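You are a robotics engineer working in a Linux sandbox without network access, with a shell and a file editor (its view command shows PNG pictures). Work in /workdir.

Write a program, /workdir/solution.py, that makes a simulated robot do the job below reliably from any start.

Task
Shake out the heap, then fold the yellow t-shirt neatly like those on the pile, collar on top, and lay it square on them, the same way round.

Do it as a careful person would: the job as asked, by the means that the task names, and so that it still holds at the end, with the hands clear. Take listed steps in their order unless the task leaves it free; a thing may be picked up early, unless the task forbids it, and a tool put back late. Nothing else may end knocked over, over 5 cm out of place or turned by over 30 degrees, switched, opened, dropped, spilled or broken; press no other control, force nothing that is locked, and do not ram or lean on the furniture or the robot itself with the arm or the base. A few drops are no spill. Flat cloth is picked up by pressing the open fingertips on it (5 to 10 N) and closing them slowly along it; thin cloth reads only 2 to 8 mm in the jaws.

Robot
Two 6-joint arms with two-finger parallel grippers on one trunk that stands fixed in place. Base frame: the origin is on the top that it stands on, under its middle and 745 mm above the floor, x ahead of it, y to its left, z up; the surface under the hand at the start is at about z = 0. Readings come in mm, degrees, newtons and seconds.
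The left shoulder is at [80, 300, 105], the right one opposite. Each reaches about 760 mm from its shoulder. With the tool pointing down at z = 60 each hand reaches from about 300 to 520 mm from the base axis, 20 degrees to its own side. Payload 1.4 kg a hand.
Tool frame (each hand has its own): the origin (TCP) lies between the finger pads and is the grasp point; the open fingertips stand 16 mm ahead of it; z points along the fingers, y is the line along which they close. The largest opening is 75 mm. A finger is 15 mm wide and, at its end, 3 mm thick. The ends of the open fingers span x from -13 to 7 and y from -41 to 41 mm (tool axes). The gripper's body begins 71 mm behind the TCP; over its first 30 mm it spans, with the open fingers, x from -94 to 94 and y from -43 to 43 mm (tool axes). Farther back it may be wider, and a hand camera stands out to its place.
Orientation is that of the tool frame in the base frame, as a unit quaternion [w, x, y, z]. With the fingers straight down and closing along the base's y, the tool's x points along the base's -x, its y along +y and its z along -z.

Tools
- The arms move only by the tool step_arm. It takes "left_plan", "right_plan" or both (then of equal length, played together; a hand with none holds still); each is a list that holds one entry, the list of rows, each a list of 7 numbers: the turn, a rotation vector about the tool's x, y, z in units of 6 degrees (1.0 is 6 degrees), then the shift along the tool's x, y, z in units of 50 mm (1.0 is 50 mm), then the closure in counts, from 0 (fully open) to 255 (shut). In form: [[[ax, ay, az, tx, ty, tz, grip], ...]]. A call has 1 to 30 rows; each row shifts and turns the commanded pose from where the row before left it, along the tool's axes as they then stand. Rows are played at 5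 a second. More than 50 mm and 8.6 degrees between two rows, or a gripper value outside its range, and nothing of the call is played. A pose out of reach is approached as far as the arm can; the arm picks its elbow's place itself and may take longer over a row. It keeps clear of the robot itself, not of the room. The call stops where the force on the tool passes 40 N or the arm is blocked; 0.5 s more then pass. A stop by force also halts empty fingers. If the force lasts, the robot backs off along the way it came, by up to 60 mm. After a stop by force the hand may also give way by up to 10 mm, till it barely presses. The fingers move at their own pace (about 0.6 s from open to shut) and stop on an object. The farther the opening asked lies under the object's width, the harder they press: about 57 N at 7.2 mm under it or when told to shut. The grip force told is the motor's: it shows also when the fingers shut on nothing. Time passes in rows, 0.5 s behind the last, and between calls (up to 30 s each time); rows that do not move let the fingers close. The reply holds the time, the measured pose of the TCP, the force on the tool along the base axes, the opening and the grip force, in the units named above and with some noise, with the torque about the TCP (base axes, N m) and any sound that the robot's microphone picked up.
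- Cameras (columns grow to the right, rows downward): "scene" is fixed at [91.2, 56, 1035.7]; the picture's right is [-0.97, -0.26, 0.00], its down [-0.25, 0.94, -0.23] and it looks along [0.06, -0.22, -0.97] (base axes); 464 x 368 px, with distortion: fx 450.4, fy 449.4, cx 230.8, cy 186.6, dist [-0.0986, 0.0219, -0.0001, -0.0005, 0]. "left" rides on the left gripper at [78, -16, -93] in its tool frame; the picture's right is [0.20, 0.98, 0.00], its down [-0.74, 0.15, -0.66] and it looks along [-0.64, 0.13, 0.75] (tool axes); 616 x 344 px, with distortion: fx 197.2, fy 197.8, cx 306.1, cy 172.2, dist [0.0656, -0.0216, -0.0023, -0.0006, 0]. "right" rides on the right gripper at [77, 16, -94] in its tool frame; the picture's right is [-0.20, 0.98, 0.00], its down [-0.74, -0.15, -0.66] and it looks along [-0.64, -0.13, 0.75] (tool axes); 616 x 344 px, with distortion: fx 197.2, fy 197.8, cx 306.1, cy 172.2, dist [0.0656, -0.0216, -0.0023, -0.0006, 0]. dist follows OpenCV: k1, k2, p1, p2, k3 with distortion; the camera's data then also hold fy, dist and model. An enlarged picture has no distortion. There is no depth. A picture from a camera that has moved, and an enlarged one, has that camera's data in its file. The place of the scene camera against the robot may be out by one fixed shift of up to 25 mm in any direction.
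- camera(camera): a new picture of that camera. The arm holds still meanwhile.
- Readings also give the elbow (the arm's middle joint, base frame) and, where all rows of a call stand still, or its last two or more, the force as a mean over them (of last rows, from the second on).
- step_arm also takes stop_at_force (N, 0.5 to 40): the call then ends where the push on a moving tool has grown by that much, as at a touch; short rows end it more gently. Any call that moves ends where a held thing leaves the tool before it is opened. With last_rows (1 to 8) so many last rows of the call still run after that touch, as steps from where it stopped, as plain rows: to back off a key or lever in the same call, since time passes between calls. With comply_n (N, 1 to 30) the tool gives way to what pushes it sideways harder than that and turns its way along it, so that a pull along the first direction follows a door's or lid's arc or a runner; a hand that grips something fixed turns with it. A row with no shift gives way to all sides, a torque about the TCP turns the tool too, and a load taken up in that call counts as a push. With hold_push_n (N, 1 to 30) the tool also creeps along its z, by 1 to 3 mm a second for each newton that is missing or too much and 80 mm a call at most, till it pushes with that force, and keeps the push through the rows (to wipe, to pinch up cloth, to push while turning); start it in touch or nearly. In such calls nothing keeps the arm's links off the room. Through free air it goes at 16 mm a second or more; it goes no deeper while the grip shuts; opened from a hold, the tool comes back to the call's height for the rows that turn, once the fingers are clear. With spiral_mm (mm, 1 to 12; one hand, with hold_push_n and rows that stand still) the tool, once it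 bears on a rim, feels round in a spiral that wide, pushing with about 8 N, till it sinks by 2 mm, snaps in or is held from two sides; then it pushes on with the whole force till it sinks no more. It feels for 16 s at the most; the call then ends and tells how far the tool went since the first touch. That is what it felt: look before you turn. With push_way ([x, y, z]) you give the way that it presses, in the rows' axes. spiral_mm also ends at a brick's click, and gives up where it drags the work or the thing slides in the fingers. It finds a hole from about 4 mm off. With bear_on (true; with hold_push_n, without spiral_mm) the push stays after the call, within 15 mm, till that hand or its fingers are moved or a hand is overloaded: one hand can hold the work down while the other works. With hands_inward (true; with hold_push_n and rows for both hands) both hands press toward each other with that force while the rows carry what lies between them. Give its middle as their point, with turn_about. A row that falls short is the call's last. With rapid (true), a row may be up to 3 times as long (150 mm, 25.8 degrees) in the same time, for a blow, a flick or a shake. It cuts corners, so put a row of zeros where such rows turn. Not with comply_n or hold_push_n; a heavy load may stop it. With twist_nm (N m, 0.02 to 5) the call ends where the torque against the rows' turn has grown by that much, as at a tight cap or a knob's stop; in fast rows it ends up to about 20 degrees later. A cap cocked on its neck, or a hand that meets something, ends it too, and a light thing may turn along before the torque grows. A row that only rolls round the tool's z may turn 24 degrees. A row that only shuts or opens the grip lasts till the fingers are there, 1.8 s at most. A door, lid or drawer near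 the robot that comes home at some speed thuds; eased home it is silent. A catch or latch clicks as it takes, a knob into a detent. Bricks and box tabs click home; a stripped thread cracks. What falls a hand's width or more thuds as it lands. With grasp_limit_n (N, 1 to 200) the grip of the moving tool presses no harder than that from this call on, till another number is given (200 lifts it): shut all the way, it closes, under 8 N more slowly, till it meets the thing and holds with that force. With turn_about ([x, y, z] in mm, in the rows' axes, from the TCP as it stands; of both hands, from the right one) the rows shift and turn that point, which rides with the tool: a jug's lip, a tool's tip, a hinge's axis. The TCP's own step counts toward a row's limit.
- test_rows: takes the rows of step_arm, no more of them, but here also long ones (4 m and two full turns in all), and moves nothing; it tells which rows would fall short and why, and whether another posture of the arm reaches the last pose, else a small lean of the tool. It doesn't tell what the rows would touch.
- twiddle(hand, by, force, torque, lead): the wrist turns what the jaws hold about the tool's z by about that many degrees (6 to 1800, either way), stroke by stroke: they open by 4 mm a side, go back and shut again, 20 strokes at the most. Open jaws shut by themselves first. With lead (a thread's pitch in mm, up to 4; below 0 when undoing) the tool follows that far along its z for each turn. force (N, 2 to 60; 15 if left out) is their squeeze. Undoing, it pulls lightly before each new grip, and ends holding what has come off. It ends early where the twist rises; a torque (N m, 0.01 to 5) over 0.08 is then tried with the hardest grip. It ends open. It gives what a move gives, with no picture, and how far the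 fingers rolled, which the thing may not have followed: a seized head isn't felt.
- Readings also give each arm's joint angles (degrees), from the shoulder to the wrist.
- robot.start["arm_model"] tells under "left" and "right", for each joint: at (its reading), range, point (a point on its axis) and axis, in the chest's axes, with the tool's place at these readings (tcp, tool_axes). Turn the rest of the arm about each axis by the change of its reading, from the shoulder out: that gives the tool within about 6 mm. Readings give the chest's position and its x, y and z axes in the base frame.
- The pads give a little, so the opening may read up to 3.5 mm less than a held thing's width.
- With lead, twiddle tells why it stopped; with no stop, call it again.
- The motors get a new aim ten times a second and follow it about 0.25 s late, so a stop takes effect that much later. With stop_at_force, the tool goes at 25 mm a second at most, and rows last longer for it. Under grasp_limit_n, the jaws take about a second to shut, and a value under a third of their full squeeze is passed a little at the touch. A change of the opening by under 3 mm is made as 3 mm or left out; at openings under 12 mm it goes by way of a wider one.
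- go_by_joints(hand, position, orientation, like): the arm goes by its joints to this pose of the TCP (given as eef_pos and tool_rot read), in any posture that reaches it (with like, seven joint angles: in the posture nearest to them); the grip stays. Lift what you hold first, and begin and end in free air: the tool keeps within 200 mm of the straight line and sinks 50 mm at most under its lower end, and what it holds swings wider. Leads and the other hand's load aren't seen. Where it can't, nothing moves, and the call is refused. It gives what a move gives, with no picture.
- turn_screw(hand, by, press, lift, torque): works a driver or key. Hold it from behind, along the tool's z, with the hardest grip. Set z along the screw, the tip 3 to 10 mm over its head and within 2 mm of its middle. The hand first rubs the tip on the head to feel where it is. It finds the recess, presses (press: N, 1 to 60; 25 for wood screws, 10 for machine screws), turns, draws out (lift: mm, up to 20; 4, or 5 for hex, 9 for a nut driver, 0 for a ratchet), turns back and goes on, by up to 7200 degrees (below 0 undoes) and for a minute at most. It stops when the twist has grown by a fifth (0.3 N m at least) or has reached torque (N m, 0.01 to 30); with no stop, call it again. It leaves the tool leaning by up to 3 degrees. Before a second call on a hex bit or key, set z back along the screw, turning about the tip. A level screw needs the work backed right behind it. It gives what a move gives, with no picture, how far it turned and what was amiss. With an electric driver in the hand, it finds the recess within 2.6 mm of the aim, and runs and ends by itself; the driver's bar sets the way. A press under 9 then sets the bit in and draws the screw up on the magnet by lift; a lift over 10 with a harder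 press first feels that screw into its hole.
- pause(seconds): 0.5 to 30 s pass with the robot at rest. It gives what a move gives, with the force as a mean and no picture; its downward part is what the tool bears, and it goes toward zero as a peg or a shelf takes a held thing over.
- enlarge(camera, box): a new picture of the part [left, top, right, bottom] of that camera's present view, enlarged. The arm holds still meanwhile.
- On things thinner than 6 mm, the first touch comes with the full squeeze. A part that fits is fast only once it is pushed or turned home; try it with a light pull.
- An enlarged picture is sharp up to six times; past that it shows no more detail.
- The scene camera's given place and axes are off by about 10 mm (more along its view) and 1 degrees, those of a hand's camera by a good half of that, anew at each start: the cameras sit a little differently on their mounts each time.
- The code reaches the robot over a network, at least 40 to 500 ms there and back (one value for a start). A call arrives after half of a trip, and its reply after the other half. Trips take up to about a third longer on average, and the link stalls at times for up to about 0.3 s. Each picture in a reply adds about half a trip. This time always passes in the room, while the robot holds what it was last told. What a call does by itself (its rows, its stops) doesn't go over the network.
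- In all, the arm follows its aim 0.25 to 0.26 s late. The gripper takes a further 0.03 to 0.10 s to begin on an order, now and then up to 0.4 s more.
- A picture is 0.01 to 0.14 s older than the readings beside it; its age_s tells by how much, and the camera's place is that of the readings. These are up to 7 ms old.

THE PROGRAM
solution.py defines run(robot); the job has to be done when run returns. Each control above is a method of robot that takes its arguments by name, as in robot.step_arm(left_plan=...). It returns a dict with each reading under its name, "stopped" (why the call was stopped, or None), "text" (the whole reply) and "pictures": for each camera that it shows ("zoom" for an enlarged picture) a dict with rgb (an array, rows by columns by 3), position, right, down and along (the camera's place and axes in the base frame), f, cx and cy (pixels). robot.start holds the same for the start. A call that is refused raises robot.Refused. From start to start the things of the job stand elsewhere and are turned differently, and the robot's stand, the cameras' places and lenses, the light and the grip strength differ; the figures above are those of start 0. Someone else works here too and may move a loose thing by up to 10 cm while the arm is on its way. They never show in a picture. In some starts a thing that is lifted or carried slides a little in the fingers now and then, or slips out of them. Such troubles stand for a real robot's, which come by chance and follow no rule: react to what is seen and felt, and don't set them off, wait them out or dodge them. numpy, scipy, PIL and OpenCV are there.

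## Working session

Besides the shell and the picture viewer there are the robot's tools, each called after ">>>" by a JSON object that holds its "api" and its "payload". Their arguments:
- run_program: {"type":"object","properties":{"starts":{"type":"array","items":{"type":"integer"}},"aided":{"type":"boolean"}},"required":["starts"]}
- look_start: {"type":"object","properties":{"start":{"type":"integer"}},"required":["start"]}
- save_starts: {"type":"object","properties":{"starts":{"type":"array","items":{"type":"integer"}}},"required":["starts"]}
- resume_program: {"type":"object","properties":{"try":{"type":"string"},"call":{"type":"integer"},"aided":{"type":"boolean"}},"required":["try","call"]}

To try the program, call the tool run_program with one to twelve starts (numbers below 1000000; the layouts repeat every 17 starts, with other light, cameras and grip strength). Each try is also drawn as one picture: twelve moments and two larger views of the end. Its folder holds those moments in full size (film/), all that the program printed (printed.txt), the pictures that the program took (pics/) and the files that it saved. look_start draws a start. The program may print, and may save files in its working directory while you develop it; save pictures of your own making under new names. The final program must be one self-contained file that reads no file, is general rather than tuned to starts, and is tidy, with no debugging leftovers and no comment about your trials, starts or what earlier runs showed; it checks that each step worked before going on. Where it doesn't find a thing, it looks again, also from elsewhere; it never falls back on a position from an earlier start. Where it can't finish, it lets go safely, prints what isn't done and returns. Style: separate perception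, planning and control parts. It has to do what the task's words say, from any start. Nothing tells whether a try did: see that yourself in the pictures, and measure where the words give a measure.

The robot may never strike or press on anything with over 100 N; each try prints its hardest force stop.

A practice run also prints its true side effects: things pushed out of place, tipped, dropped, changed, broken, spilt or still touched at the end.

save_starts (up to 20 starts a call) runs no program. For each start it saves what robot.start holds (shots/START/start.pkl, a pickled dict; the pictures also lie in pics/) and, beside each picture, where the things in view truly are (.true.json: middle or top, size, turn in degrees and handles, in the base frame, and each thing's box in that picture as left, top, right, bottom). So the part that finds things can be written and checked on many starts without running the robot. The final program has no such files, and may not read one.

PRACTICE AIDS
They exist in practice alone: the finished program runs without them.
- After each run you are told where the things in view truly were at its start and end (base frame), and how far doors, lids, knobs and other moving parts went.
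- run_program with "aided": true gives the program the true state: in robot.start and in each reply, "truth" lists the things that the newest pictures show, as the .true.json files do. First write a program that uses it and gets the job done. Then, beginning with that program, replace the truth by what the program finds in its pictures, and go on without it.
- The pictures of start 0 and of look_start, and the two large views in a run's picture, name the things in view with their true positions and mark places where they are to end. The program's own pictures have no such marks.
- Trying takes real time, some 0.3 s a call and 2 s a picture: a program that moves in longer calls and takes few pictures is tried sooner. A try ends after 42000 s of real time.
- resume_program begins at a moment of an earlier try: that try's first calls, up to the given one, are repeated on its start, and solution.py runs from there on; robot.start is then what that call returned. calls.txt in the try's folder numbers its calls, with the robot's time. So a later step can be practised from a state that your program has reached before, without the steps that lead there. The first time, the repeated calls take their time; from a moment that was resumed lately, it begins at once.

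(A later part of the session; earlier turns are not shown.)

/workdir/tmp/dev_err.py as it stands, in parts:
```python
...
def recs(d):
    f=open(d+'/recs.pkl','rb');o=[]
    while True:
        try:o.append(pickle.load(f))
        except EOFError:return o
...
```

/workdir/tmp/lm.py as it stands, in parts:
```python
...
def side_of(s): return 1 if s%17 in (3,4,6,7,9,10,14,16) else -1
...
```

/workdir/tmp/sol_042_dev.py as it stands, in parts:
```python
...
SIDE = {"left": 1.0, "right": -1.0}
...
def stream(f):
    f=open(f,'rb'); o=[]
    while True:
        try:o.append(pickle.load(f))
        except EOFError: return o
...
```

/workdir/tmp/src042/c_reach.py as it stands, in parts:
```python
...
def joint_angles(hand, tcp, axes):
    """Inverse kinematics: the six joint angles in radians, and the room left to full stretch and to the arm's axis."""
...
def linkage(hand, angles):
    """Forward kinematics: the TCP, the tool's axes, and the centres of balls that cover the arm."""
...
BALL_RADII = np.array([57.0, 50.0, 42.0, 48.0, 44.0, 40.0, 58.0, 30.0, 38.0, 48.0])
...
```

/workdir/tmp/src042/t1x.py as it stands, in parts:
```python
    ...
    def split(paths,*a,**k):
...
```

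```bash
cd /workdir; cat src/c_reach.py
```

```text
from g_shirt import *
# =============================================================================
# Planning: the arms' reach and paths
# =============================================================================
# A pose is (x, y, z, spin, lean_x, lean_y): the tool points down, is spun about the
# vertical, and is then leant so that the fingers point towards (lean_x, lean_y).

UPPER_ARM, FOREARM, FOREARM_OFFSET, WRIST_LINK = 264.0, 245.0, 60.0, 74.0
TOOL_LENGTH, TOOL_OFFSET, FINGERTIP = 166.3, 44.0, 16.0
# Openings: fingers that are SHUT are not meant to hold anything, those at 0 are.
OPEN, SHUT, EMPTY_GAP = 75.0, -1.0, 0.4
SHOULDER_HEIGHT, SHOULDER_OFFSET = 105.0, 20.0
JOINT_LIMITS = np.array([[-140.0, -60.0, 0.0, -85.5, -78.0, -115.0], [140.0, 115.0, 170.0, 85.5, 78.0, 115.0]])
UP = np.array([0.0, 0.0, 1.0, 0.0, 0.0, 0.0])
LEAN_STEP = 6.0
LEANS = np.stack(np.meshgrid(*[np.arange(-120.0, 121.0, LEAN_STEP)] * 2, indexing="ij"), -1)


def foot(hand):
    return np.array([60.0, 300.0 * SIDE[hand]])


def pose(xy, z, spin, tilt=0.0):
    """A pose whose fingers close along a level line, tilted about that line."""
    return np.array([xy[0], xy[1], z, spin, *(tilt * direction(spin))])


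def tool_axes(poses):
    poses = np.asarray(poses, float)
    flat = poses.reshape(-1, 6)
    spin = np.radians(flat[:, 3])
    down = np.zeros((len(flat), 3, 3))
    down[:, 0, 0], down[:, 1, 0] = -np.cos(spin), -np.sin(spin)
    down[:, 0, 1], down[:, 1, 1] = -np.sin(spin), np.cos(spin)
    down[:, 2, 2] = -1.0
    lean = Rotation.from_rotvec(np.c_[flat[:, 5], -flat[:, 4], np.zeros(len(flat))], degrees=True)
    return (lean.as_matrix() @ down).reshape(poses.shape[:-1] + (3, 3))


def on_tips(poses):
    """The poses moved back so that the fingertips, not the TCP, are at their points."""
    poses = np.array(poses, float)
    axes = tool_axes(poses)
    poses[..., :3] -= FINGERTIP * axes[..., 2]
    poses[..., 2] += 5.5 * abs(axes[..., 2, 0])
    return poses


def tips_of(poses):
    return poses[..., :3] + FINGERTIP * tool_axes(poses)[..., 2]


def stroked(poses, shift, cant):
    """The poses with their fingertips shifted along the line of closing, and canted farther that way."""
    line, poses = direction(poses[..., 3] + 90).T, poses.copy()
    poses[..., :2] += (shift - FINGERTIP * np.radians(cant)) * line
    poses[..., 4:] += cant * line
    return poses


def obliquity(skew):
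    """How much longer a stroke has to be that is turned by that angle."""
    return 1 / np.maximum(abs(np.cos(np.radians(skew))), 0.75)


def pose_from_axes(position, axes, near_spin):
    lean = unit(axes[:2, 2]) * np.degrees(np.arccos(np.clip(-axes[2, 2], -1, 1)))
    down = Rotation.from_rotvec([-lean[1], lean[0], 0.0], degrees=True).as_matrix() @ axes
    return np.array([*position, near_spin + wrap(bearing(-down[:2, 0]) - near_spin), *lean])


def dot(a, b):
    return np.einsum("...i,...i", a, b)


def arm_plane(swing):
    """The level directions along and across the arm, and a function for the directions in its plane."""
    out = np.stack([np.cos(swing), np.sin(swing), np.zeros_like(swing)], -1)
    across = np.stack([-out[..., 1], out[..., 0], out[..., 2]], -1)
    return out, across, lambda angle: np.sin(angle)[..., None] * out + np.cos(angle)[..., None] * UP[:3]


def joint_angles(hand, tcp, axes):
    """Inverse kinematics: the six joint angles in radians, and the room left to full stretch and to the arm's axis."""
    x, y, z = axes[..., 0], axes[..., 1], axes[..., 2]
    rel = tcp - TOOL_OFFSET * x - TOOL_LENGTH * z - [*foot(hand), SHOULDER_HEIGHT]
    swing = np.arctan2(rel[..., 1], rel[..., 0])
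    out, across, ray = arm_plane(swing)
    pitch = np.arctan2(-z[..., 2], dot(z, out))
    radius = np.hypot(rel[..., 0], rel[..., 1])
    r, h = radius - SHOULDER_OFFSET - WRIST_LINK * np.cos(pitch), rel[..., 2] + WRIST_LINK * np.sin(pitch)
    span, fore = np.hypot(r, h), np.hypot(FOREARM, FOREARM_OFFSET)
    bend = np.arccos(np.clip((span**2 - UPPER_ARM**2 - fore**2) / (2 * UPPER_ARM * fore), -1, 1))
    shoulder = np.arctan2(r, h) - np.arctan2(fore * np.sin(bend), UPPER_ARM + fore * np.cos(bend))
    elbow = bend + np.arctan2(FOREARM_OFFSET, FOREARM)
    back = ray(pitch)
    angles = [swing, shoulder, elbow, pitch - shoulder - elbow + np.pi / 2, np.arcsin(np.clip(dot(z, across), -1, 1)),
              np.arctan2(dot(y, back), -dot(x, back))]
    return np.stack(angles, -1), np.minimum((UPPER_ARM + fore - 5 - span) / 2, (radius - 70) / 4)


def linkage(hand, angles):
    """Forward kinematics: the TCP, the tool's axes, and the centres of balls that cover the arm."""
    swing, shoulder, elbow, nod, yaw, roll = np.moveaxis(angles, -1, 0)
    out, across, ray = arm_plane(swing)
    base = np.array([*foot(hand), SHOULDER_HEIGHT])
    joint = base + SHOULDER_OFFSET * out + UPPER_ARM * ray(shoulder)
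    along, ahead, back = ray(shoulder + elbow), ray(shoulder + elbow + nod), ray(shoulder + elbow + nod - np.pi / 2)
    bar = joint + FOREARM_OFFSET * ray(shoulder + elbow - np.pi / 2)
    wrist = bar + FOREARM * along + WRIST_LINK * ahead
    yaw, roll = yaw[..., None], roll[..., None]
    z, aside = np.cos(yaw) * ahead + np.sin(yaw) * across, np.cos(yaw) * across - np.sin(yaw) * ahead
    x, y = np.sin(roll) * aside - np.cos(roll) * back, np.cos(roll) * aside + np.sin(roll) * back
    tcp = wrist + TOOL_OFFSET * x + TOOL_LENGTH * z
    balls = [joint, bar + 54 * along, bar + 140 * along, bar + FOREARM * along, wrist + 65 * back, wrist,
             tcp - TOOL_OFFSET * x - 100 * z, tcp + 78 * x - 16 * SIDE[hand] * y - 93 * z, tcp - 20 * x - 45 * z,
             (base + joint) / 2]
    return tcp, np.stack([x, y, z], -1), np.stack(balls, -2)


def offset_tool(hand, tcp, axes, offsets):
    """Where the tool is when each joint is turned on by its offset."""
    angles = joint_angles(hand, tcp, axes)[0]
    moved, turned_axes, _ = linkage(hand, angles + offsets)
    return tcp + moved - linkage(hand, angles)[0], turned_axes


BALL_RADII = np.array([57.0, 50.0, 42.0, 48.0, 44.0, 40.0, 58.0, 30.0, 38.0, 48.0])
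ARM_GAP = 22.0
HAND_BALLS, HAND_RADII, CAMERA_BALL = slice(6, 9), np.array([60.0, 30.0, 55.0]), 7


def resample(path, ticks):
    return np.stack([np.interp(ticks, np.arange(len(path)), column) for column in path.T], 1)


class Cell:
    """The space that the arms keep to: off the wall ahead, the mast, and the wall and shelf at the sides."""
    FRONT, BACK, FLANK = 630.0, -170.0, 425.0
    EAVES, HEADROOM = 188.0, np.array([400.0, 377.0, 370.0, 364.0, 356.0, 356.0, 340.0, 372.0, 360.0, 400.0])

    def __init__(self):
        self.open_side, self.pile = 0.0, None
        self.offsets = {hand: np.zeros(6) for hand in SIDE}

    def clearance(self, hand, balls):
        x, y, z = balls[..., 0], balls[..., 1], balls[..., 2]
        aside = np.where(y * self.open_side > 0, 0.0, abs(y)) + BALL_RADII
        room = np.minimum.reduce([
            self.FRONT - x - BALL_RADII, x - BALL_RADII - self.BACK, self.FLANK - aside,
            np.maximum(self.EAVES - aside, self.HEADROOM - z), np.hypot(x, y) - BALL_RADII - 35.0, z - BALL_RADII + 8.0])
        if self.pile:
            beside = np.maximum(abs(self.pile.local(balls[..., :2]) - FOLDED_MIDDLE) - FOLDED_SIZE / 2, 0)
            room = np.minimum(room, np.hypot(np.linalg.norm(beside, axis=-1), np.maximum(z - PILE_TOP, 0)) - BALL_RADII + 4.0)
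        grip = balls[..., HAND_BALLS, :]
        x, y, z = grip[..., 0], grip[..., 1], grip[..., 2]
        base = np.array([*foot(hand), 105.0])
        upper = balls[..., :1, :] - base
        share = np.clip(((grip - base) * upper).sum(-1) / (upper**2).sum(-1), 0, 1)
        beyond_plate = np.maximum(abs(np.stack([x, abs(y), z], -1) - [60.0, 300.0, 0.0]) - [36.0, 100.0, 20.0], 0)
        own = np.minimum.reduce([
            np.linalg.norm(grip - base - share[..., None] * upper, axis=-1) - 72.0,
            np.hypot(np.hypot(x - 60.0, abs(y) - 300.0), np.maximum(z - 105.0, 0)) - 76.0,
            np.linalg.norm(beyond_plate, axis=-1) - 38.0,
            np.hypot(np.maximum(np.hypot(x, y) - 55.0, 0), np.maximum(z - 30.0, 0)) - 35.0]) - HAND_RADII
        return np.minimum(room.min(-1), own.min(-1))

    def strain(self, hand, poses, other=None):
        """0 where a pose is comfortable, 1 at the edge of what is allowed, and more beyond it."""
        angles, room = joint_angles(hand, poses[..., :3], tool_axes(poses))
        motors = np.degrees(angles - self.offsets[hand])
        room = np.minimum(room, np.minimum(motors - JOINT_LIMITS[0], JOINT_LIMITS[1] - motors).min(-1))
        balls = linkage(hand, angles)[2]
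        gap = self.clearance(hand, balls)
        if other is not None:
            centres, radii = other
            square = ((balls**2).sum(-1)[..., None] + (centres**2).sum(-1)[..., None, :]
                      - 2 * balls @ np.swapaxes(centres, -1, -2))
            between = np.sqrt(np.maximum(square, 0)) - BALL_RADII[:, None] - radii
            gap = np.minimum(gap, between.min((-1, -2)) - ARM_GAP)
        return np.maximum(np.maximum(1 - room / 5.0, 1 - gap / 10.0), 0.0)

    @staticmethod
    def obstacle(hand, poses):
        return linkage(hand, joint_angles(hand, poses[..., :3], tool_axes(poses))[0])[2], BALL_RADII

    def choices(self, hand, tip, spin, slack=(0, 0), cants=(0.0,), lean=(0.0, 0.0), stroke=(0.0, 0.0)):
        """Poses with the fingertips at a point that can also make a stroke along the line of closing.

        Gives pairs of poses, before and after that, and their costs, cheapest first. A cant raises one of the fingers.
        """
        heading = bearing(tip[:2] - foot(hand))
        spins, tilt, cant = np.reshape(np.meshgrid(spin + np.arange(min(slack), max(slack) + 1, 9), range(-52, 49, 4), cants), (3, -1))
        leans = tilt * direction(spins) + cant * direction(spins + 90)
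        poses = on_tips(np.c_[np.tile(tip, (len(spins), 1)), spins, leans.T])
        pairs = np.stack([poses, stroked(poses, stroke[0] * obliquity(spins - spin)[:, None], stroke[1]) - 4 * UP], 1)
        strain = self.strain(hand, pairs).max(1)
        cost = (4 * strain**2 + 1.5 * np.minimum(self.strain(hand, pairs[:, 1] + 70 * UP), 1) + ((spins - spin) / 27)**2
                + ((poses[:, 4:] - lean)**2).sum(1) / 40**2 + ((spins - heading) / 110)**2)
        order = [k for k in np.argsort(cost) if strain[k] < 0.85 and abs(spins[k] - heading) < 160]
        return pairs[order], cost[order]

    def gaps(self, lefts, rights):
        """The gap between the arms for each pose of the left hand with each pose of the right one."""
        others = self.obstacle("right", rights)[0].reshape(-1, 3)
        return np.array([(cdist(balls, others).reshape(len(balls), len(rights), -1) - BALL_RADII[:, None, None] - BALL_RADII)
                         .min((0, 2)) for balls in self.obstacle("left", lefts)[0]])

    def matches(self, choices, now):
        """Ways to pick one pose for each hand with the arms clear of each other, as (cost, poses), cheapest first."""
        both = {hand: choices.get(hand, (np.tile(now[hand], (1, 2, 1)), np.zeros(1))) for hand in SIDE}
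        (lefts, left_cost), (rights, right_cost) = both.values()
        if not len(lefts) or not len(rights):
            return []
        gap = np.minimum(*(self.gaps(lefts[:, k], rights[:, k]) for k in (0, 1)))
        cost = np.where(gap > ARM_GAP + 3, left_cost[:, None] + right_cost + np.maximum(2.5 - gap / 20, 0), np.inf)
        best = zip(*np.unravel_index(np.argsort(cost, axis=None)[:40], cost.shape))
        return [(cost[i, j], {hand: both[hand][0][k, 0] for hand, k in zip(SIDE, (i, j)) if hand in choices})
                for i, j in best if np.isfinite(cost[i, j])]

    def lean_path(self, hand, path, firm, other):
        """Leans the tool along a path as little as is needed; `firm` marks poses to be kept as they are."""
        if self.strain(hand, path, other).max() < 0.7:
            return path
        shape = LEANS.shape[:2]
        effort = (LEANS**2).sum(-1) / 900.0
        steps = [(i, j) for i in (-1, 0, 1) for j in (-1, 0, 1)]
        pinned = np.flatnonzero(firm)
        total, trace = np.zeros(shape), []
        for k, p in enumerate(path):
            trial = np.broadcast_to(p, shape + (6,)).copy()
            trial[..., 4:] += LEANS
            usable = abs(LEANS).max(-1) <= LEAN_STEP * abs(pinned - k).min()
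            usable &= (np.linalg.norm(trial[..., 4:], axis=-1) < 112) & (trial[..., 4:] @ unit(p[:2] - foot(hand)) > -45)
            usable |= effort == 0
            strain = self.strain(hand, trial[usable], (other[0][k], other[1]))
            cost = np.full(shape, 1e9)
            cost[usable] = effort[usable] + 10 * strain**2 + 300 * np.maximum(strain - 0.8, 0)
            padded = np.pad(total, 1, constant_values=1e12)
            options = np.stack([padded[1 + i:1 + i + shape[0], 1 + j:1 + j + shape[1]] + 1.0 * (i * i + j * j)
                                for i, j in steps])
            trace.append(options.argmin(0))
            total = cost + options.min(0)
        node, leans = np.unravel_index(total.argmin(), shape), []
        for came in trace[::-1]:
            leans.append(LEANS[node])
            node = tuple(np.add(node, steps[came[node]]))
        rough, smooth = path.copy(), path.copy()
        rough[:, 4:] += leans[::-1]
        smooth[:, 4:] += ndimage.gaussian_filter1d(np.array(leans[::-1]), 1.2, axis=0, mode="nearest")
        fine = (self.strain(hand, smooth, other) < np.maximum(self.strain(hand, rough, other), 0.8)) & ~firm
        return np.where(fine[:, None], smooth, rough)

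    def worst_strain(self, now, paths):
        """The highest strain on the paths, not counting a strain that they start with and ease."""
        worst = 0.0
        for hand, path in paths.items():
            strain = self.strain(hand, path, self.obstacle(OTHER[hand], paths.get(OTHER[hand], now[OTHER[hand]])))
            eased = np.flatnonzero(strain <= 0.9)
            worst = max(worst, strain[eased[0] if len(eased) else -1:].max(), 2 * (strain.max() - max(strain[0], 0.5)))
        return worst

    def plan(self, now, keys, firm_keys=(), step=16.0):
        """Fine paths through each moving hand's key poses, where the keys lie on them, and their worst strain."""
        keys = {hand: np.vstack([now[hand], *way]) for hand, way in keys.items()}
        counts = np.ceil(np.maximum(spacing(keys, step, step / 2), 1e-3))
        marks = np.r_[0, np.cumsum(counts)].astype(int)
        ticks = np.arange(marks[-1] + 1)
        firm = np.isin(ticks, [0, *marks[1:][list(firm_keys)]])
        paths = {hand: np.tile(now[hand], (len(ticks), 1)) for hand in SIDE}
        for hand, way in keys.items():
            paths[hand] = resample(way, np.interp(ticks, marks, np.arange(len(marks))))
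        order = sorted(keys, key=lambda hand: SIDE[hand] * self.open_side)
        for hand in order:
            other = paths[OTHER[hand]]
            first_of_two = len(order) == 2 and hand == order[0]
            obstacle = (other[:, None, :3], np.array([55.0])) if first_of_two else self.obstacle(OTHER[hand], other)
            paths[hand] = self.lean_path(hand, paths[hand], firm, obstacle)
        if len(order) == 2 and self.worst_strain(now, paths) > 1.0:
            for hand in order:
                paths[hand] = self.lean_path(hand, paths[hand], firm, self.obstacle(OTHER[hand], paths[OTHER[hand]]))
        paths = {hand: paths[hand] for hand in keys}
        return paths, marks, self.worst_strain(now, paths)

    def caution(self, now, paths):
        """For each step of the paths, 0 where the arms are far apart, rising to 1 where they pass closely."""
        left, right = (self.obstacle(hand, paths.get(hand, now[hand][None]))[0] for hand in SIDE)
        gap = (np.linalg.norm(left[:, :, None] - right[:, None], axis=-1) - BALL_RADII[:, None] - BALL_RADII).min((1, 2))
        return np.interp(np.minimum(gap[1:], gap[:-1]), [ARM_GAP + 10, ARM_GAP + 45], [1, 0])

    def rows(self, now, keys, firm_keys, pace, turn_pace):
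        """Clear paths with one pose a row, or None. `pace` is in mm a row: one value, or one for each key."""
        for step in (16.0, 7.0):
            paths, marks, strain = self.plan(now, keys, firm_keys, step)
            if strain <= 1.0:
                break
        else:
            return None
        least = self.caution(now, paths) * spacing(paths, 32.0, 10.0)
        for slowing in (1.0, 0.6, 0.35):
            ticks = [0.0]
            for first, last, speed in zip(marks, marks[1:], np.broadcast_to(pace, len(marks) - 1)):
                part = {hand: path[first:last + 1] for hand, path in paths.items()}
                length = np.r_[0, np.cumsum(np.maximum(spacing(part, speed, turn_pace), least[first:last]) + 1e-9)] / slowing
                ticks += list(first + np.interp(np.linspace(0, length[-1], max(int(length[-1] + 0.95), 1) + 1)[1:],
                                                length, np.arange(len(length))))
            coarse = {hand: resample(path, ticks) for hand, path in paths.items()}
            between = {hand: resample(path, np.arange(0, len(path) - 0.9, 0.25)) for hand, path in coarse.items()}
            if self.worst_strain(now, between) <= 1.1:
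                return coarse
        return paths

    def hop(self, now, targets, height, detour):
        """Paths up, across and down; a detour bends them towards the table's middle, or if below 0 round the arm's foot."""
        keys = {}
        for hand, target in targets.items():
            first, last = (p + max(height - p[2], 0.0) * UP for p in (now[hand], target))
            middle = (first + last) / 2
            via = [420.0, 130.0 * SIDE[hand]] if detour > 0 else foot(hand) + 330 * unit(middle[:2] - foot(hand))
            middle[:2] += abs(detour) * (via - middle[:2])
            keys[hand] = [first, middle, last, target]
        fresh = [k for k in range(4) if k == 3 or (detour or k != 1) and any(
            abs(way[k] - (way[3] if k else now[hand])).max() > 1 for hand, way in keys.items())]
        return self.rows(now, {hand: [way[k] for k in fresh] for hand, way in keys.items()}, [-1], 85.0, 20.0)

    def route(self, now, targets, height):
        """Legs that bring empty hands to their targets, together or one after the other, or None."""
        for share, detour in ((1.0, 0.0), (0.7, 0.0), (1.0, 1.0), (0.7, 0.7), (1.0, -1.0), (0.0, 0.0), (0.0, 0.7)):
            paths = self.hop(now, targets, share * height, detour)
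            if paths is not None:
                return [paths]
        for hand in targets if len(targets) == 2 else ():
            first = self.route(now, {hand: targets[hand]}, height)
            second = first and self.route({**now, hand: targets[hand]}, {OTHER[hand]: targets[OTHER[hand]]}, height)
            if second:
                return first + second
        return None


def spacing(paths, pace, turn_pace):
    """How many rows each step of these simultaneous paths takes."""
    steps = np.array([np.diff(path, axis=0) for path in paths.values()])
    return np.maximum(np.linalg.norm(steps[..., :3], axis=-1) / pace,
                      np.linalg.norm(steps[..., 3:], axis=-1) / turn_pace).max(0)
```

```bash
cd /workdir; grep "^116 " runs/042_start206/log.txt; ls runs/042_start206/film; cat tmp/lm.py | head -60
```

```text
116 step_arm real=824 t=160.6 left_plan=21 right_plan=21 rapid=True | l [547.8, 106.0, 416.9] F=[2, -3, 1] gap=2.0 | r [545.0, -202.0, 413.7] F=[2, 0, 1] gap=1.8 STOP stopped in row 21 (left hand): the force on the tool passed its limit at 40 N (the reading
00_0s.png
01_10s.png
02_23s.png
03_39s.png
04_57s.png
05_71s.png
06_88s.png
07_100s.png
08_120s.png
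09_145s.png
10_161s.png
11_172s.png
import sys,glob,time; sys.path.insert(0,'/workdir/src')
from g_shirt import *
from dev import stream
class T(TableMap):
    z=4.0
    def __init__(s): pass
def load(f):
    t=T(); t.rgb=np.zeros(MAP_SHAPE+(3,),np.uint8); t.rgb[120:,420:1380]=cv2.imread(f)[::-1,::-1,::-1]; t.seen=ndimage.binary_closing(t.rgb.max(-1)>0,iterations=2); return t
def each(pat,names=None):
    for d in sorted(glob.glob('/workdir/runs/'+pat),key=lambda r:(r.split('_')[0],int(r.split('start')[-1].split('_')[0]))):
        try: M=stream(d+'/maps.pkl')
        except FileNotFoundError: continue
        for f,marks,lines,truth in M:
            if names and f[8:-4] not in names: continue
            y=[t for t in truth or [] if 'yellow' in t['name']]
            yield d.split('/')[-1]+' '+f[4:-4],load(d+'/'+f),y[0] if y else None
class Sheet:
    def __init__(s,sc=.5,box=(60,640,-380,380)): s.ims=[]; s.sc=sc; s.box=box
    def add(s,rgb,text='',pts=(),pts2=(),box=None):
        x0,x1,y0,y1=[int(v) for v in (box if box is not None else s.box)]; P=400
        im=np.pad(rgb,((P,P),(P,P),(0,0)))[x0+140+P:x1+140+P,y0+900+P:y1+900+P][::-1,::-1,::-1]
        im=cv2.resize(np.ascontiguousarray(im),None,fx=s.sc,fy=s.sc,interpolation=cv2.INTER_AREA if s.sc<1 else cv2.INTER_CUBIC)
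        for q,c,r in ((pts,(0,0,255),1),(pts2,(255,0,0),3)):
            for p in q: cv2.circle(im,(int((y1-p[1]-.5)*s.sc),int((x1-p[0]-.5)*s.sc)),r,c,-1)
        for k,t in enumerate(text.split('\n')): cv2.putText(im,t,(3,14+14*k),0,.45,(0,0,200),1)
        s.ims.append(im)
    def save(s,cols=4,name='a'):
        h=max(i.shape[0] for i in s.ims); w=max(i.shape[1] for i in s.ims); ims=[np.pad(i,((0,h-i.shape[0]),(0,w-i.shape[1]),(0,0))) for i in s.ims]
        while len(ims)%cols: ims.append(ims[0]*0)
        cv2.imwrite(f'/workdir/tmp/{name}.png',np.vstack([np.hstack(ims[i:i+cols]) for i in range(0,len(ims),cols)]))
import json,pickle
def picture(f):
    p={k:(np.array(v) if isinstance(v,list) else v) for k,v in json.load(open(f[:-4]+'.json')).items()}; p['rgb']=cv2.imread(f)[...,::-1]; return p
def side_of(s): return 1 if s%17 in (3,4,6,7,9,10,14,16) else -1
def synth(points,F,flower=False):
    t=T(); t.rgb=np.full(MAP_SHAPE+(3,),150,np.uint8); t.seen=np.ones(MAP_SHAPE,bool)
    cv2.fillPoly(t.rgb,[(F.place(points)-MAP_ORIGIN)[:,::-1].round().astype(np.int32)],(240,200,50))
    if flower: cv2.circle(t.rgb,tuple(int(v) for v in (F.place(FLOWER)-MAP_ORIGIN)[::-1]),35,(90,110,230),-1)
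    return Cloth([t])
np.set_printoptions(precision=1,suppress=True,linewidth=200)
def explain(C,now,paths,every=2):
    from c_reach import joint_angles,tool_axes,linkage,BALL_RADII,JOINT_LIMITS
    n=len(next(iter(paths.values())))
    for k in range(0,n,every):
        o=''; B={}; bad=False
        for h in SIDE:
            p=paths[h][k] if h in paths else now[h]; a,room=joint_angles(h,p[:3],tool_axes(p)); B[h]=linkage(h,a)[2]; d=np.degrees(a); m=np.minimum(d-JOINT_LIMITS[0],JOINT_LIMITS[1]-d)
            cl=C.clearance(h,B[h]); bad|=min(m.min(),room,cl)<0
            o+=f" {p.round().astype(int).tolist()} j{m.argmin()+1}:{m.min():.0f} rm{room:.0f} cl{cl:.0f} |"
        G=np.linalg.norm(B['left'][:,None]-B['right'],axis=-1)-BALL_RADII[:,None]-BALL_RADII
        if bad or G.min()<23 or k==0 or k>=n-every: print(k,o,round(G.min()),[int(v) for v in np.unravel_index(G.argmin(),G.shape)])
```

```bash
cd /workdir/tmp; cat > y1.py <<'E'
from lm import *
from c_reach import *
# at each call that ends high: balls of the shelf-side arm
import re
for d in sorted(glob.glob('/workdir/runs/0[34][0-9]_start*')):
    run,s=d.split('/')[-1].split('_start'); 
    if int(run)<37: continue
    try: R=stream(d+'/recs.pkl')
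    except Exception: continue
    s=int(s.split('_')[0]); h='left' if side_of(s)<0 else 'right'
    for n,name,kw,r in R:
        if name!='step_arm' or h+'_eef_pos' not in r: continue
        p=np.array(r[h+'_eef_pos'])
        if p[2]>400 and 'stop_at_force' not in kw and (side_of(s)<0 or r['stopped']):
            ax=Rotation.from_quat(r[h+'_tool_rot'],scalar_first=True).as_matrix()
            a=joint_angles(h,p,ax)[0]; B=linkage(h,a)[2]
            aside=abs(B[:,1])+BALL_RADII
            if p[1]*SIDE[h]>60 or r['stopped']: print(run,s,n,p.round(),np.degrees(a).round(),'aside',aside[3:9].round(),'z',B[3:9,2].round(),'x',B[3:9,0].round(),(r['stopped'] or '')[:150])
E
python y1.py | cut -c1-400
```

```text
037 153 115 [540. 103. 465.] [-41.  44.  40. -68.  68.  63.] aside [ 56.  79.  46.  93.  72. 111.] z [376. 465. 447. 470. 363. 468.] x [393. 362. 409. 455. 515. 502.] 
037 154 113 [543.  99. 463.] [-41.  47.  37. -67.  68.  63.] aside [ 52.  75.  51.  89.  68. 106.] z [374. 464. 445. 469. 361. 466.] x [396. 365. 412. 458. 517. 505.] 
037 158 110 [535. 102. 460.] [-42.  39.  45. -31.  72. 114.] aside [ 63.  45.  65.  69. 147.  99.] z [393. 489. 436. 449. 413. 455.] x [376. 391. 420. 475. 423. 508.] 
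037 158 369 [541. 106. 460.] [-41.  41.  41. -24.  72. 111.] aside [ 67.  45.  62.  72. 149. 103.] z [400. 495. 440. 451. 414. 456.] x [381. 401. 427. 482. 428. 515.] 
037 158 411 [540.  82. 460.] [-43.  41.  43. -45.  67.  85.] aside [ 51.  49.  69.  62. 106.  84.] z [387. 485. 444. 464. 364. 462.] x [374. 373. 409. 463. 465. 505.] 
037 158 430 [542. 104. 460.] [-41.  41.  40. -25.  72. 112.] aside [ 65.  44.  64.  70. 147. 100.] z [398. 494. 440. 451. 414. 456.] x [381. 400. 427. 482. 429. 515.] 
037 158 447 [540. 106. 460.] [-41.  40.  43. -25.  72. 111.] aside [ 69.  46.  61.  73. 150. 103.] z [400. 495. 440. 451. 415. 456.] x [378. 399. 425. 480. 428. 513.] 
037 165 141 [549. 116. 459.] [-40.  40.  43. -28.  70. 112.] aside [ 75.  56.  52.  82. 159. 112.] z [394. 489. 436. 448. 411. 454.] x [389. 408. 436. 490. 437. 522.] 
037 165 376 [546.  68. 476.] [-44.  47.  33. -47.  62.  83.] aside [55. 46. 75. 62. 92. 73.] z [384. 482. 446. 472. 370. 474.] x [382. 373. 412. 465. 485. 510.] 
037 165 400 [554.  89. 467.] [-41.  42.  44. -48.  61.  90.] aside [ 60.  59.  59.  70. 125.  92.] z [376. 474. 434. 459. 368. 464.] x [390. 386. 424. 478. 483. 520.] 
037 165 425 [547.  61. 470.] [-44.  43.  41. -40.  60. 100.] aside [ 52.  52.  80.  73. 116.  65.] z [381. 479. 434. 457. 387. 464.] x [376. 380. 413. 470. 461. 512.] 
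037 165 449 [546.  82. 460.] [-42.  43.  47. -55.  61. 106.] aside [ 49.  50.  70.  58. 129.  83.] z [356. 454. 416. 443. 369. 452.] x [390. 383. 422. 475. 465. 514.] 
037 165 473 [548.  64. 474.] [-44.  45.  37. -46.  62.  79.] aside [53. 45. 75. 64. 87. 70.] z [386. 484. 446. 471. 368. 473.] x [378. 372. 410. 463. 487. 510.] 
037 165 497 [545.  86. 467.] [-42.  37.  56. -46.  58. 114.] aside [ 66.  56.  58.  66. 151.  89.] z [366. 464. 417. 441. 400. 456.] x [377. 384. 417. 473. 448. 513.] 
037 165 521 [542.  71. 427.] [-43.  35.  65. -54.  59. 101.] aside [ 57.  47.  68.  62. 130.  75.] z [336. 434. 387. 411. 346. 420.] x [368. 374. 407. 464. 455. 506.] 
037 165 546 [551.  64. 465.] [-43.  43.  42. -46.  61.  75.] aside [49. 46. 73. 62. 87. 71.] z [382. 480. 439. 464. 360. 465.] x [378. 375. 411. 466. 490. 513.] 
037 165 570 [553.  85. 465.] [-42.  42.  44. -48.  61.  90.] aside [ 57.  56.  62.  66. 121.  88.] z [374. 472. 432. 457. 366. 461.] x [389. 385. 423. 476. 481. 519.] 
037 165 642 [552.  97. 466.] [-41.  44.  40. -48.  64.  85.] aside [ 60.  62.  56.  76. 118.  99.] z [382. 480. 442. 465. 364. 465.] x [392. 385. 425. 477. 485. 519.] 
037 165 659 [550. 117. 461.] [-40.  41.  42. -28.  70. 111.] aside [ 75.  56.  51.  83. 160. 113.] z [395. 491. 437. 450. 411. 456.] x [391. 408. 437. 491. 439. 524.] 
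037 165 675 [547. 112. 471.] [-40.  46.  38. -71.  66.  59.] aside [ 62.  87.  42. 103.  75. 120.] z [373. 460. 445. 471. 370. 471.] x [404. 369. 417. 461. 531. 508.] 
037 165 696 [550.  81. 470.] [-42.  46.  37. -53.  63.  80.] aside [48. 56. 65. 66. 95. 86.] z [377. 474. 441. 467. 361. 469.] x [390. 376. 417. 468. 495. 513.] 
038 172 110 [549. 111. 451.] [-40.  42.  39. -19.  73. 112.] aside [ 71.  44.  59.  76. 153. 107.] z [397. 489. 432. 441. 415. 446.] x [389. 415. 439. 493. 433. 524.] 
038 178 120 [586. 108. 433.] [-37.  40.  56. -42.  56. 110.] aside [ 85.  68.  41.  86. 172. 109.] z [343. 439. 387. 409. 374. 422.] x [412. 429. 460. 516. 485. 555.] 
038 181 117 [540. 108. 455.] [-41.  40.  42. -25.  73. 112.] aside [ 68.  45.  61.  74. 150. 104.] z [397. 491. 436. 447. 413. 452.] x [381. 402. 428. 482. 426. 514.] 
038 181 182 [540. 108. 457.] [-41.  40.  42. -24.  73. 112.] aside [ 68.  46.  61.  74. 150. 105.] z [399. 493. 438. 449. 414. 453.] x [381. 402. 428. 482. 426. 514.] 
038 185 119 [541. 102. 458.] [-41.  35.  60. -52.  60. 113.] aside [ 72.  66.  49.  77. 159. 103.] z [357. 455. 411. 435. 386. 447.] x [380. 382. 418. 473. 446. 510.] 
040 187 116 [580. 107. 432.] [-37.  41.  55. -44.  59. 112.] aside [ 79.  64.  45.  82. 166. 107.] z [341. 438. 387. 408. 371. 421.] x [411. 425. 457. 513. 478. 550.] 
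040 188 69 [579.  89. 429.] [-39.  43.  53. -44.  58. 113.] aside [ 66.  51.  58.  66. 152.  90.] z [335. 432. 382. 404. 370. 418.] x [408. 422. 453. 510. 478. 548.] 
040 189 113 [547. 106. 452.] [-41.  41.  42. -23.  72. 113.] aside [ 68.  44.  62.  73. 151. 103.] z [394. 487. 431. 441. 413. 447.] x [385. 409. 433. 488. 431. 520.] 
040 192 125 [539. 108. 462.] [-41.  41.  41. -25.  73. 113.] aside [ 68.  47.  60.  74. 151. 105.] z [401. 496. 442. 453. 419. 458.] x [380. 400. 427. 481. 425. 513.] 
040 199 124 [548. 114. 463.] [-40.  40.  43. -27.  70. 111.] aside [ 75.  56.  52.  82. 159. 111.] z [397. 492. 439. 452. 413. 458.] x [387. 406. 434. 489. 437. 522.] 
042 204 120 [582. 103. 433.] [-38.  40.  56. -43.  57. 110.] aside [ 80.  64.  44.  80. 166. 104.] z [342. 438. 387. 409. 371. 422.] x [409. 424. 455. 512. 481. 551.] 
042 205 124 [574.  99. 438.] [-39.  39.  53. -36.  60. 110.] aside [ 76.  56.  51.  75. 160. 100.] z [358. 453. 399. 418. 383. 429.] x [399. 418. 447. 504. 469. 542.] 
042 206 116 [548. 106. 417.] [-40.  33.  66. -41.  65. 112.] aside [ 79.  57.  49.  79. 163. 106.] z [346. 440. 385. 400. 372. 409.] x [376. 398. 424. 481. 437. 518.] stopped in row 21 (left hand): the force on the tool passed its limit at 40 N (the readings are from after the stop); the commanded pose is now the me
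042 209 133 [543. 104. 460.] [-41.  42.  39. -24.  72. 112.] aside [ 66.  44.  63.  71. 148. 101.] z [399. 494. 439. 451. 416. 456.] x [383. 403. 430. 484. 430. 517.] 
042 212 124 [584. 104. 440.] [-37.  40.  54. -41.  56. 111.] aside [ 83.  66.  41.  83. 169. 106.] z [349. 445. 393. 415. 381. 429.] x [409. 426. 457. 514. 483. 553.] 
042 216 150 [551. 111. 466.] [-40.  41.  40. -27.  69. 111.] aside [ 73.  54.  53.  79. 158. 109.] z [398. 494. 440. 454. 416. 461.] x [389. 407. 435. 490. 441. 524.] 
```

View /workdir/runs/042_start206/film/10_161s.png

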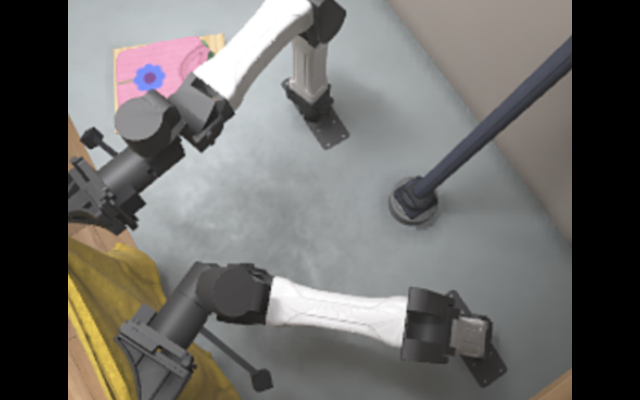

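```bash
cd /workdir/tmp; python q1.py 042 204 205 209 212 216 2>&1 | tail -3; cat q1.py
```

```text
    output = tuple(x.copy() for x in output)
                   ~~~~~~^^
numpy._core._exceptions._ArrayMemoryError: Unable to allocate 41.8 GiB for an array with shape (101475, 55350) and data type float64
# q1.py RUN starts(s or s:k for the k-th top) : strip, packet (mirrored), held, top; collar up
from lm import *
sc=float(sys.argv[3]) if len(sys.argv)>3 else 1.1; rows=[]
def cut(d,f,F,mirror,label,pts=(),u0=170):
    t=load(d+'/'+f); U,W=np.meshgrid(np.arange(470,u0,-1/sc),np.arange(135,-135,-1/sc)*(-1 if mirror else 1),indexing='ij')
    P=(F.place(np.stack([U,W],-1))-MAP_ORIGIN).astype(np.float32); im=cv2.remap(t.rgb[...,::-1].copy(),P[...,1],P[...,0],cv2.INTER_CUBIC)
    px=lambda q:(int((135-q[1]*(-1 if mirror else 1))*sc),int((470-q[0])*sc))
    for v in (94.5,-94.5): cv2.line(im,px((470,v)),px((u0,v)),(0,0,255),1)
    for q,n in zip(pts,'hiABN'): cv2.putText(im,n,tuple(np.add(px(F.local(np.array(q[:2]))),(-4,4)).tolist()),0,.5,(160,0,0),1)
    cv2.putText(im,label,(3,13),0,.5,(0,0,0),1); return im
def frame_of(line,shape):
    a,b=shape-shape.mean(0),line-line.mean(0); ang=np.degrees(np.arctan2((a[:,0]*b[:,1]-a[:,1]*b[:,0]).sum(),(a*b).sum())); return Frame(line.mean(0),ang,shape.mean(0))
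for s in sys.argv[2].split(','):
    s,k=(s+':0').split(':')[:2]; run=sys.argv[1]
    if '/' in s: run,s=s.split('/')
    d=f'/workdir/runs/{run}_start{s}'; M=stream(d+'/maps.pkl'); M=M[:[i for i,m in enumerate(M) if m[0][8:-4]=='top'][int(k)]+1]; last=lambda *n:[m for m in M if m[0][8:-4] in n][-1]
    Y=lambda m:(lambda y:y['own_corners']+[y['neck']])([t for t in m[3] if 'yellow' in t['name']][0]) if m[3] else ()
    h,tp,st=last('half'),last('top'),last('side','tuck'); c=Cloth([load(d+'/'+h[0])])
    Fh=max((match(c,FOLDED,Frame(c.centre,a,FOLDED_MIDDLE),20,20) for a in (0,-90)),key=lambda r:r[1]*(abs(wrap(r[0].heading+(90 if side_of(int(s))>0 else 0)))<30))[0]; Fp=frame_of(tp[2][1],PILED)
    rows.append(np.vstack([cut(d,st[0],Fh,True,s+' strip (mirrored)',Y(st),-25),cut(d,h[0],Fh,True,'packet (mirrored)',Y(h)),cut(d,last('p5')[0],Fp,False,'held'),cut(d,tp[0],Fp,False,'top',Y(tp))]))
cv2.imwrite('a.png',np.hstack(rows))
```

```bash
cd /workdir/tmp; python q1.py 042 204,205,209,212 1.1 2>&1 | tail -3
```

```text
(no output)
```

View /workdir/tmp/a.png

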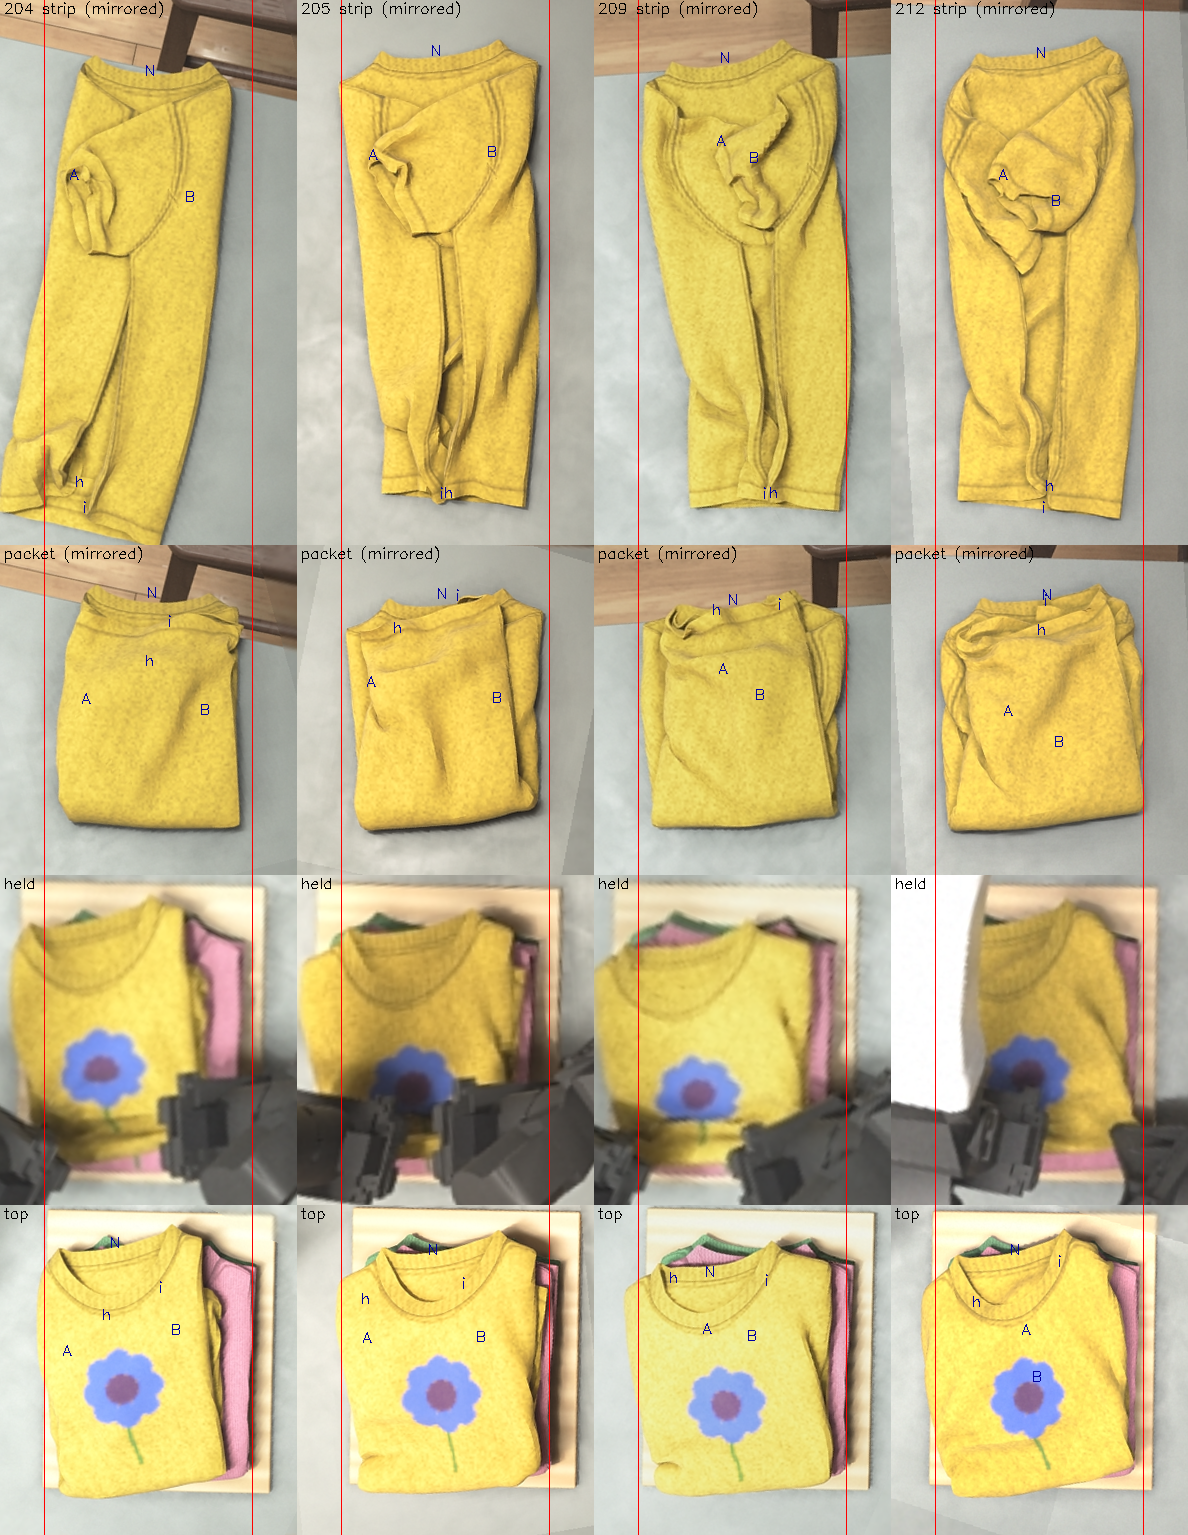

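```bash
cd /workdir/tmp; python q1.py 042 207,208,210,211,213,218 1.05 2>&1 | tail -3
```

```text
(no output)
```

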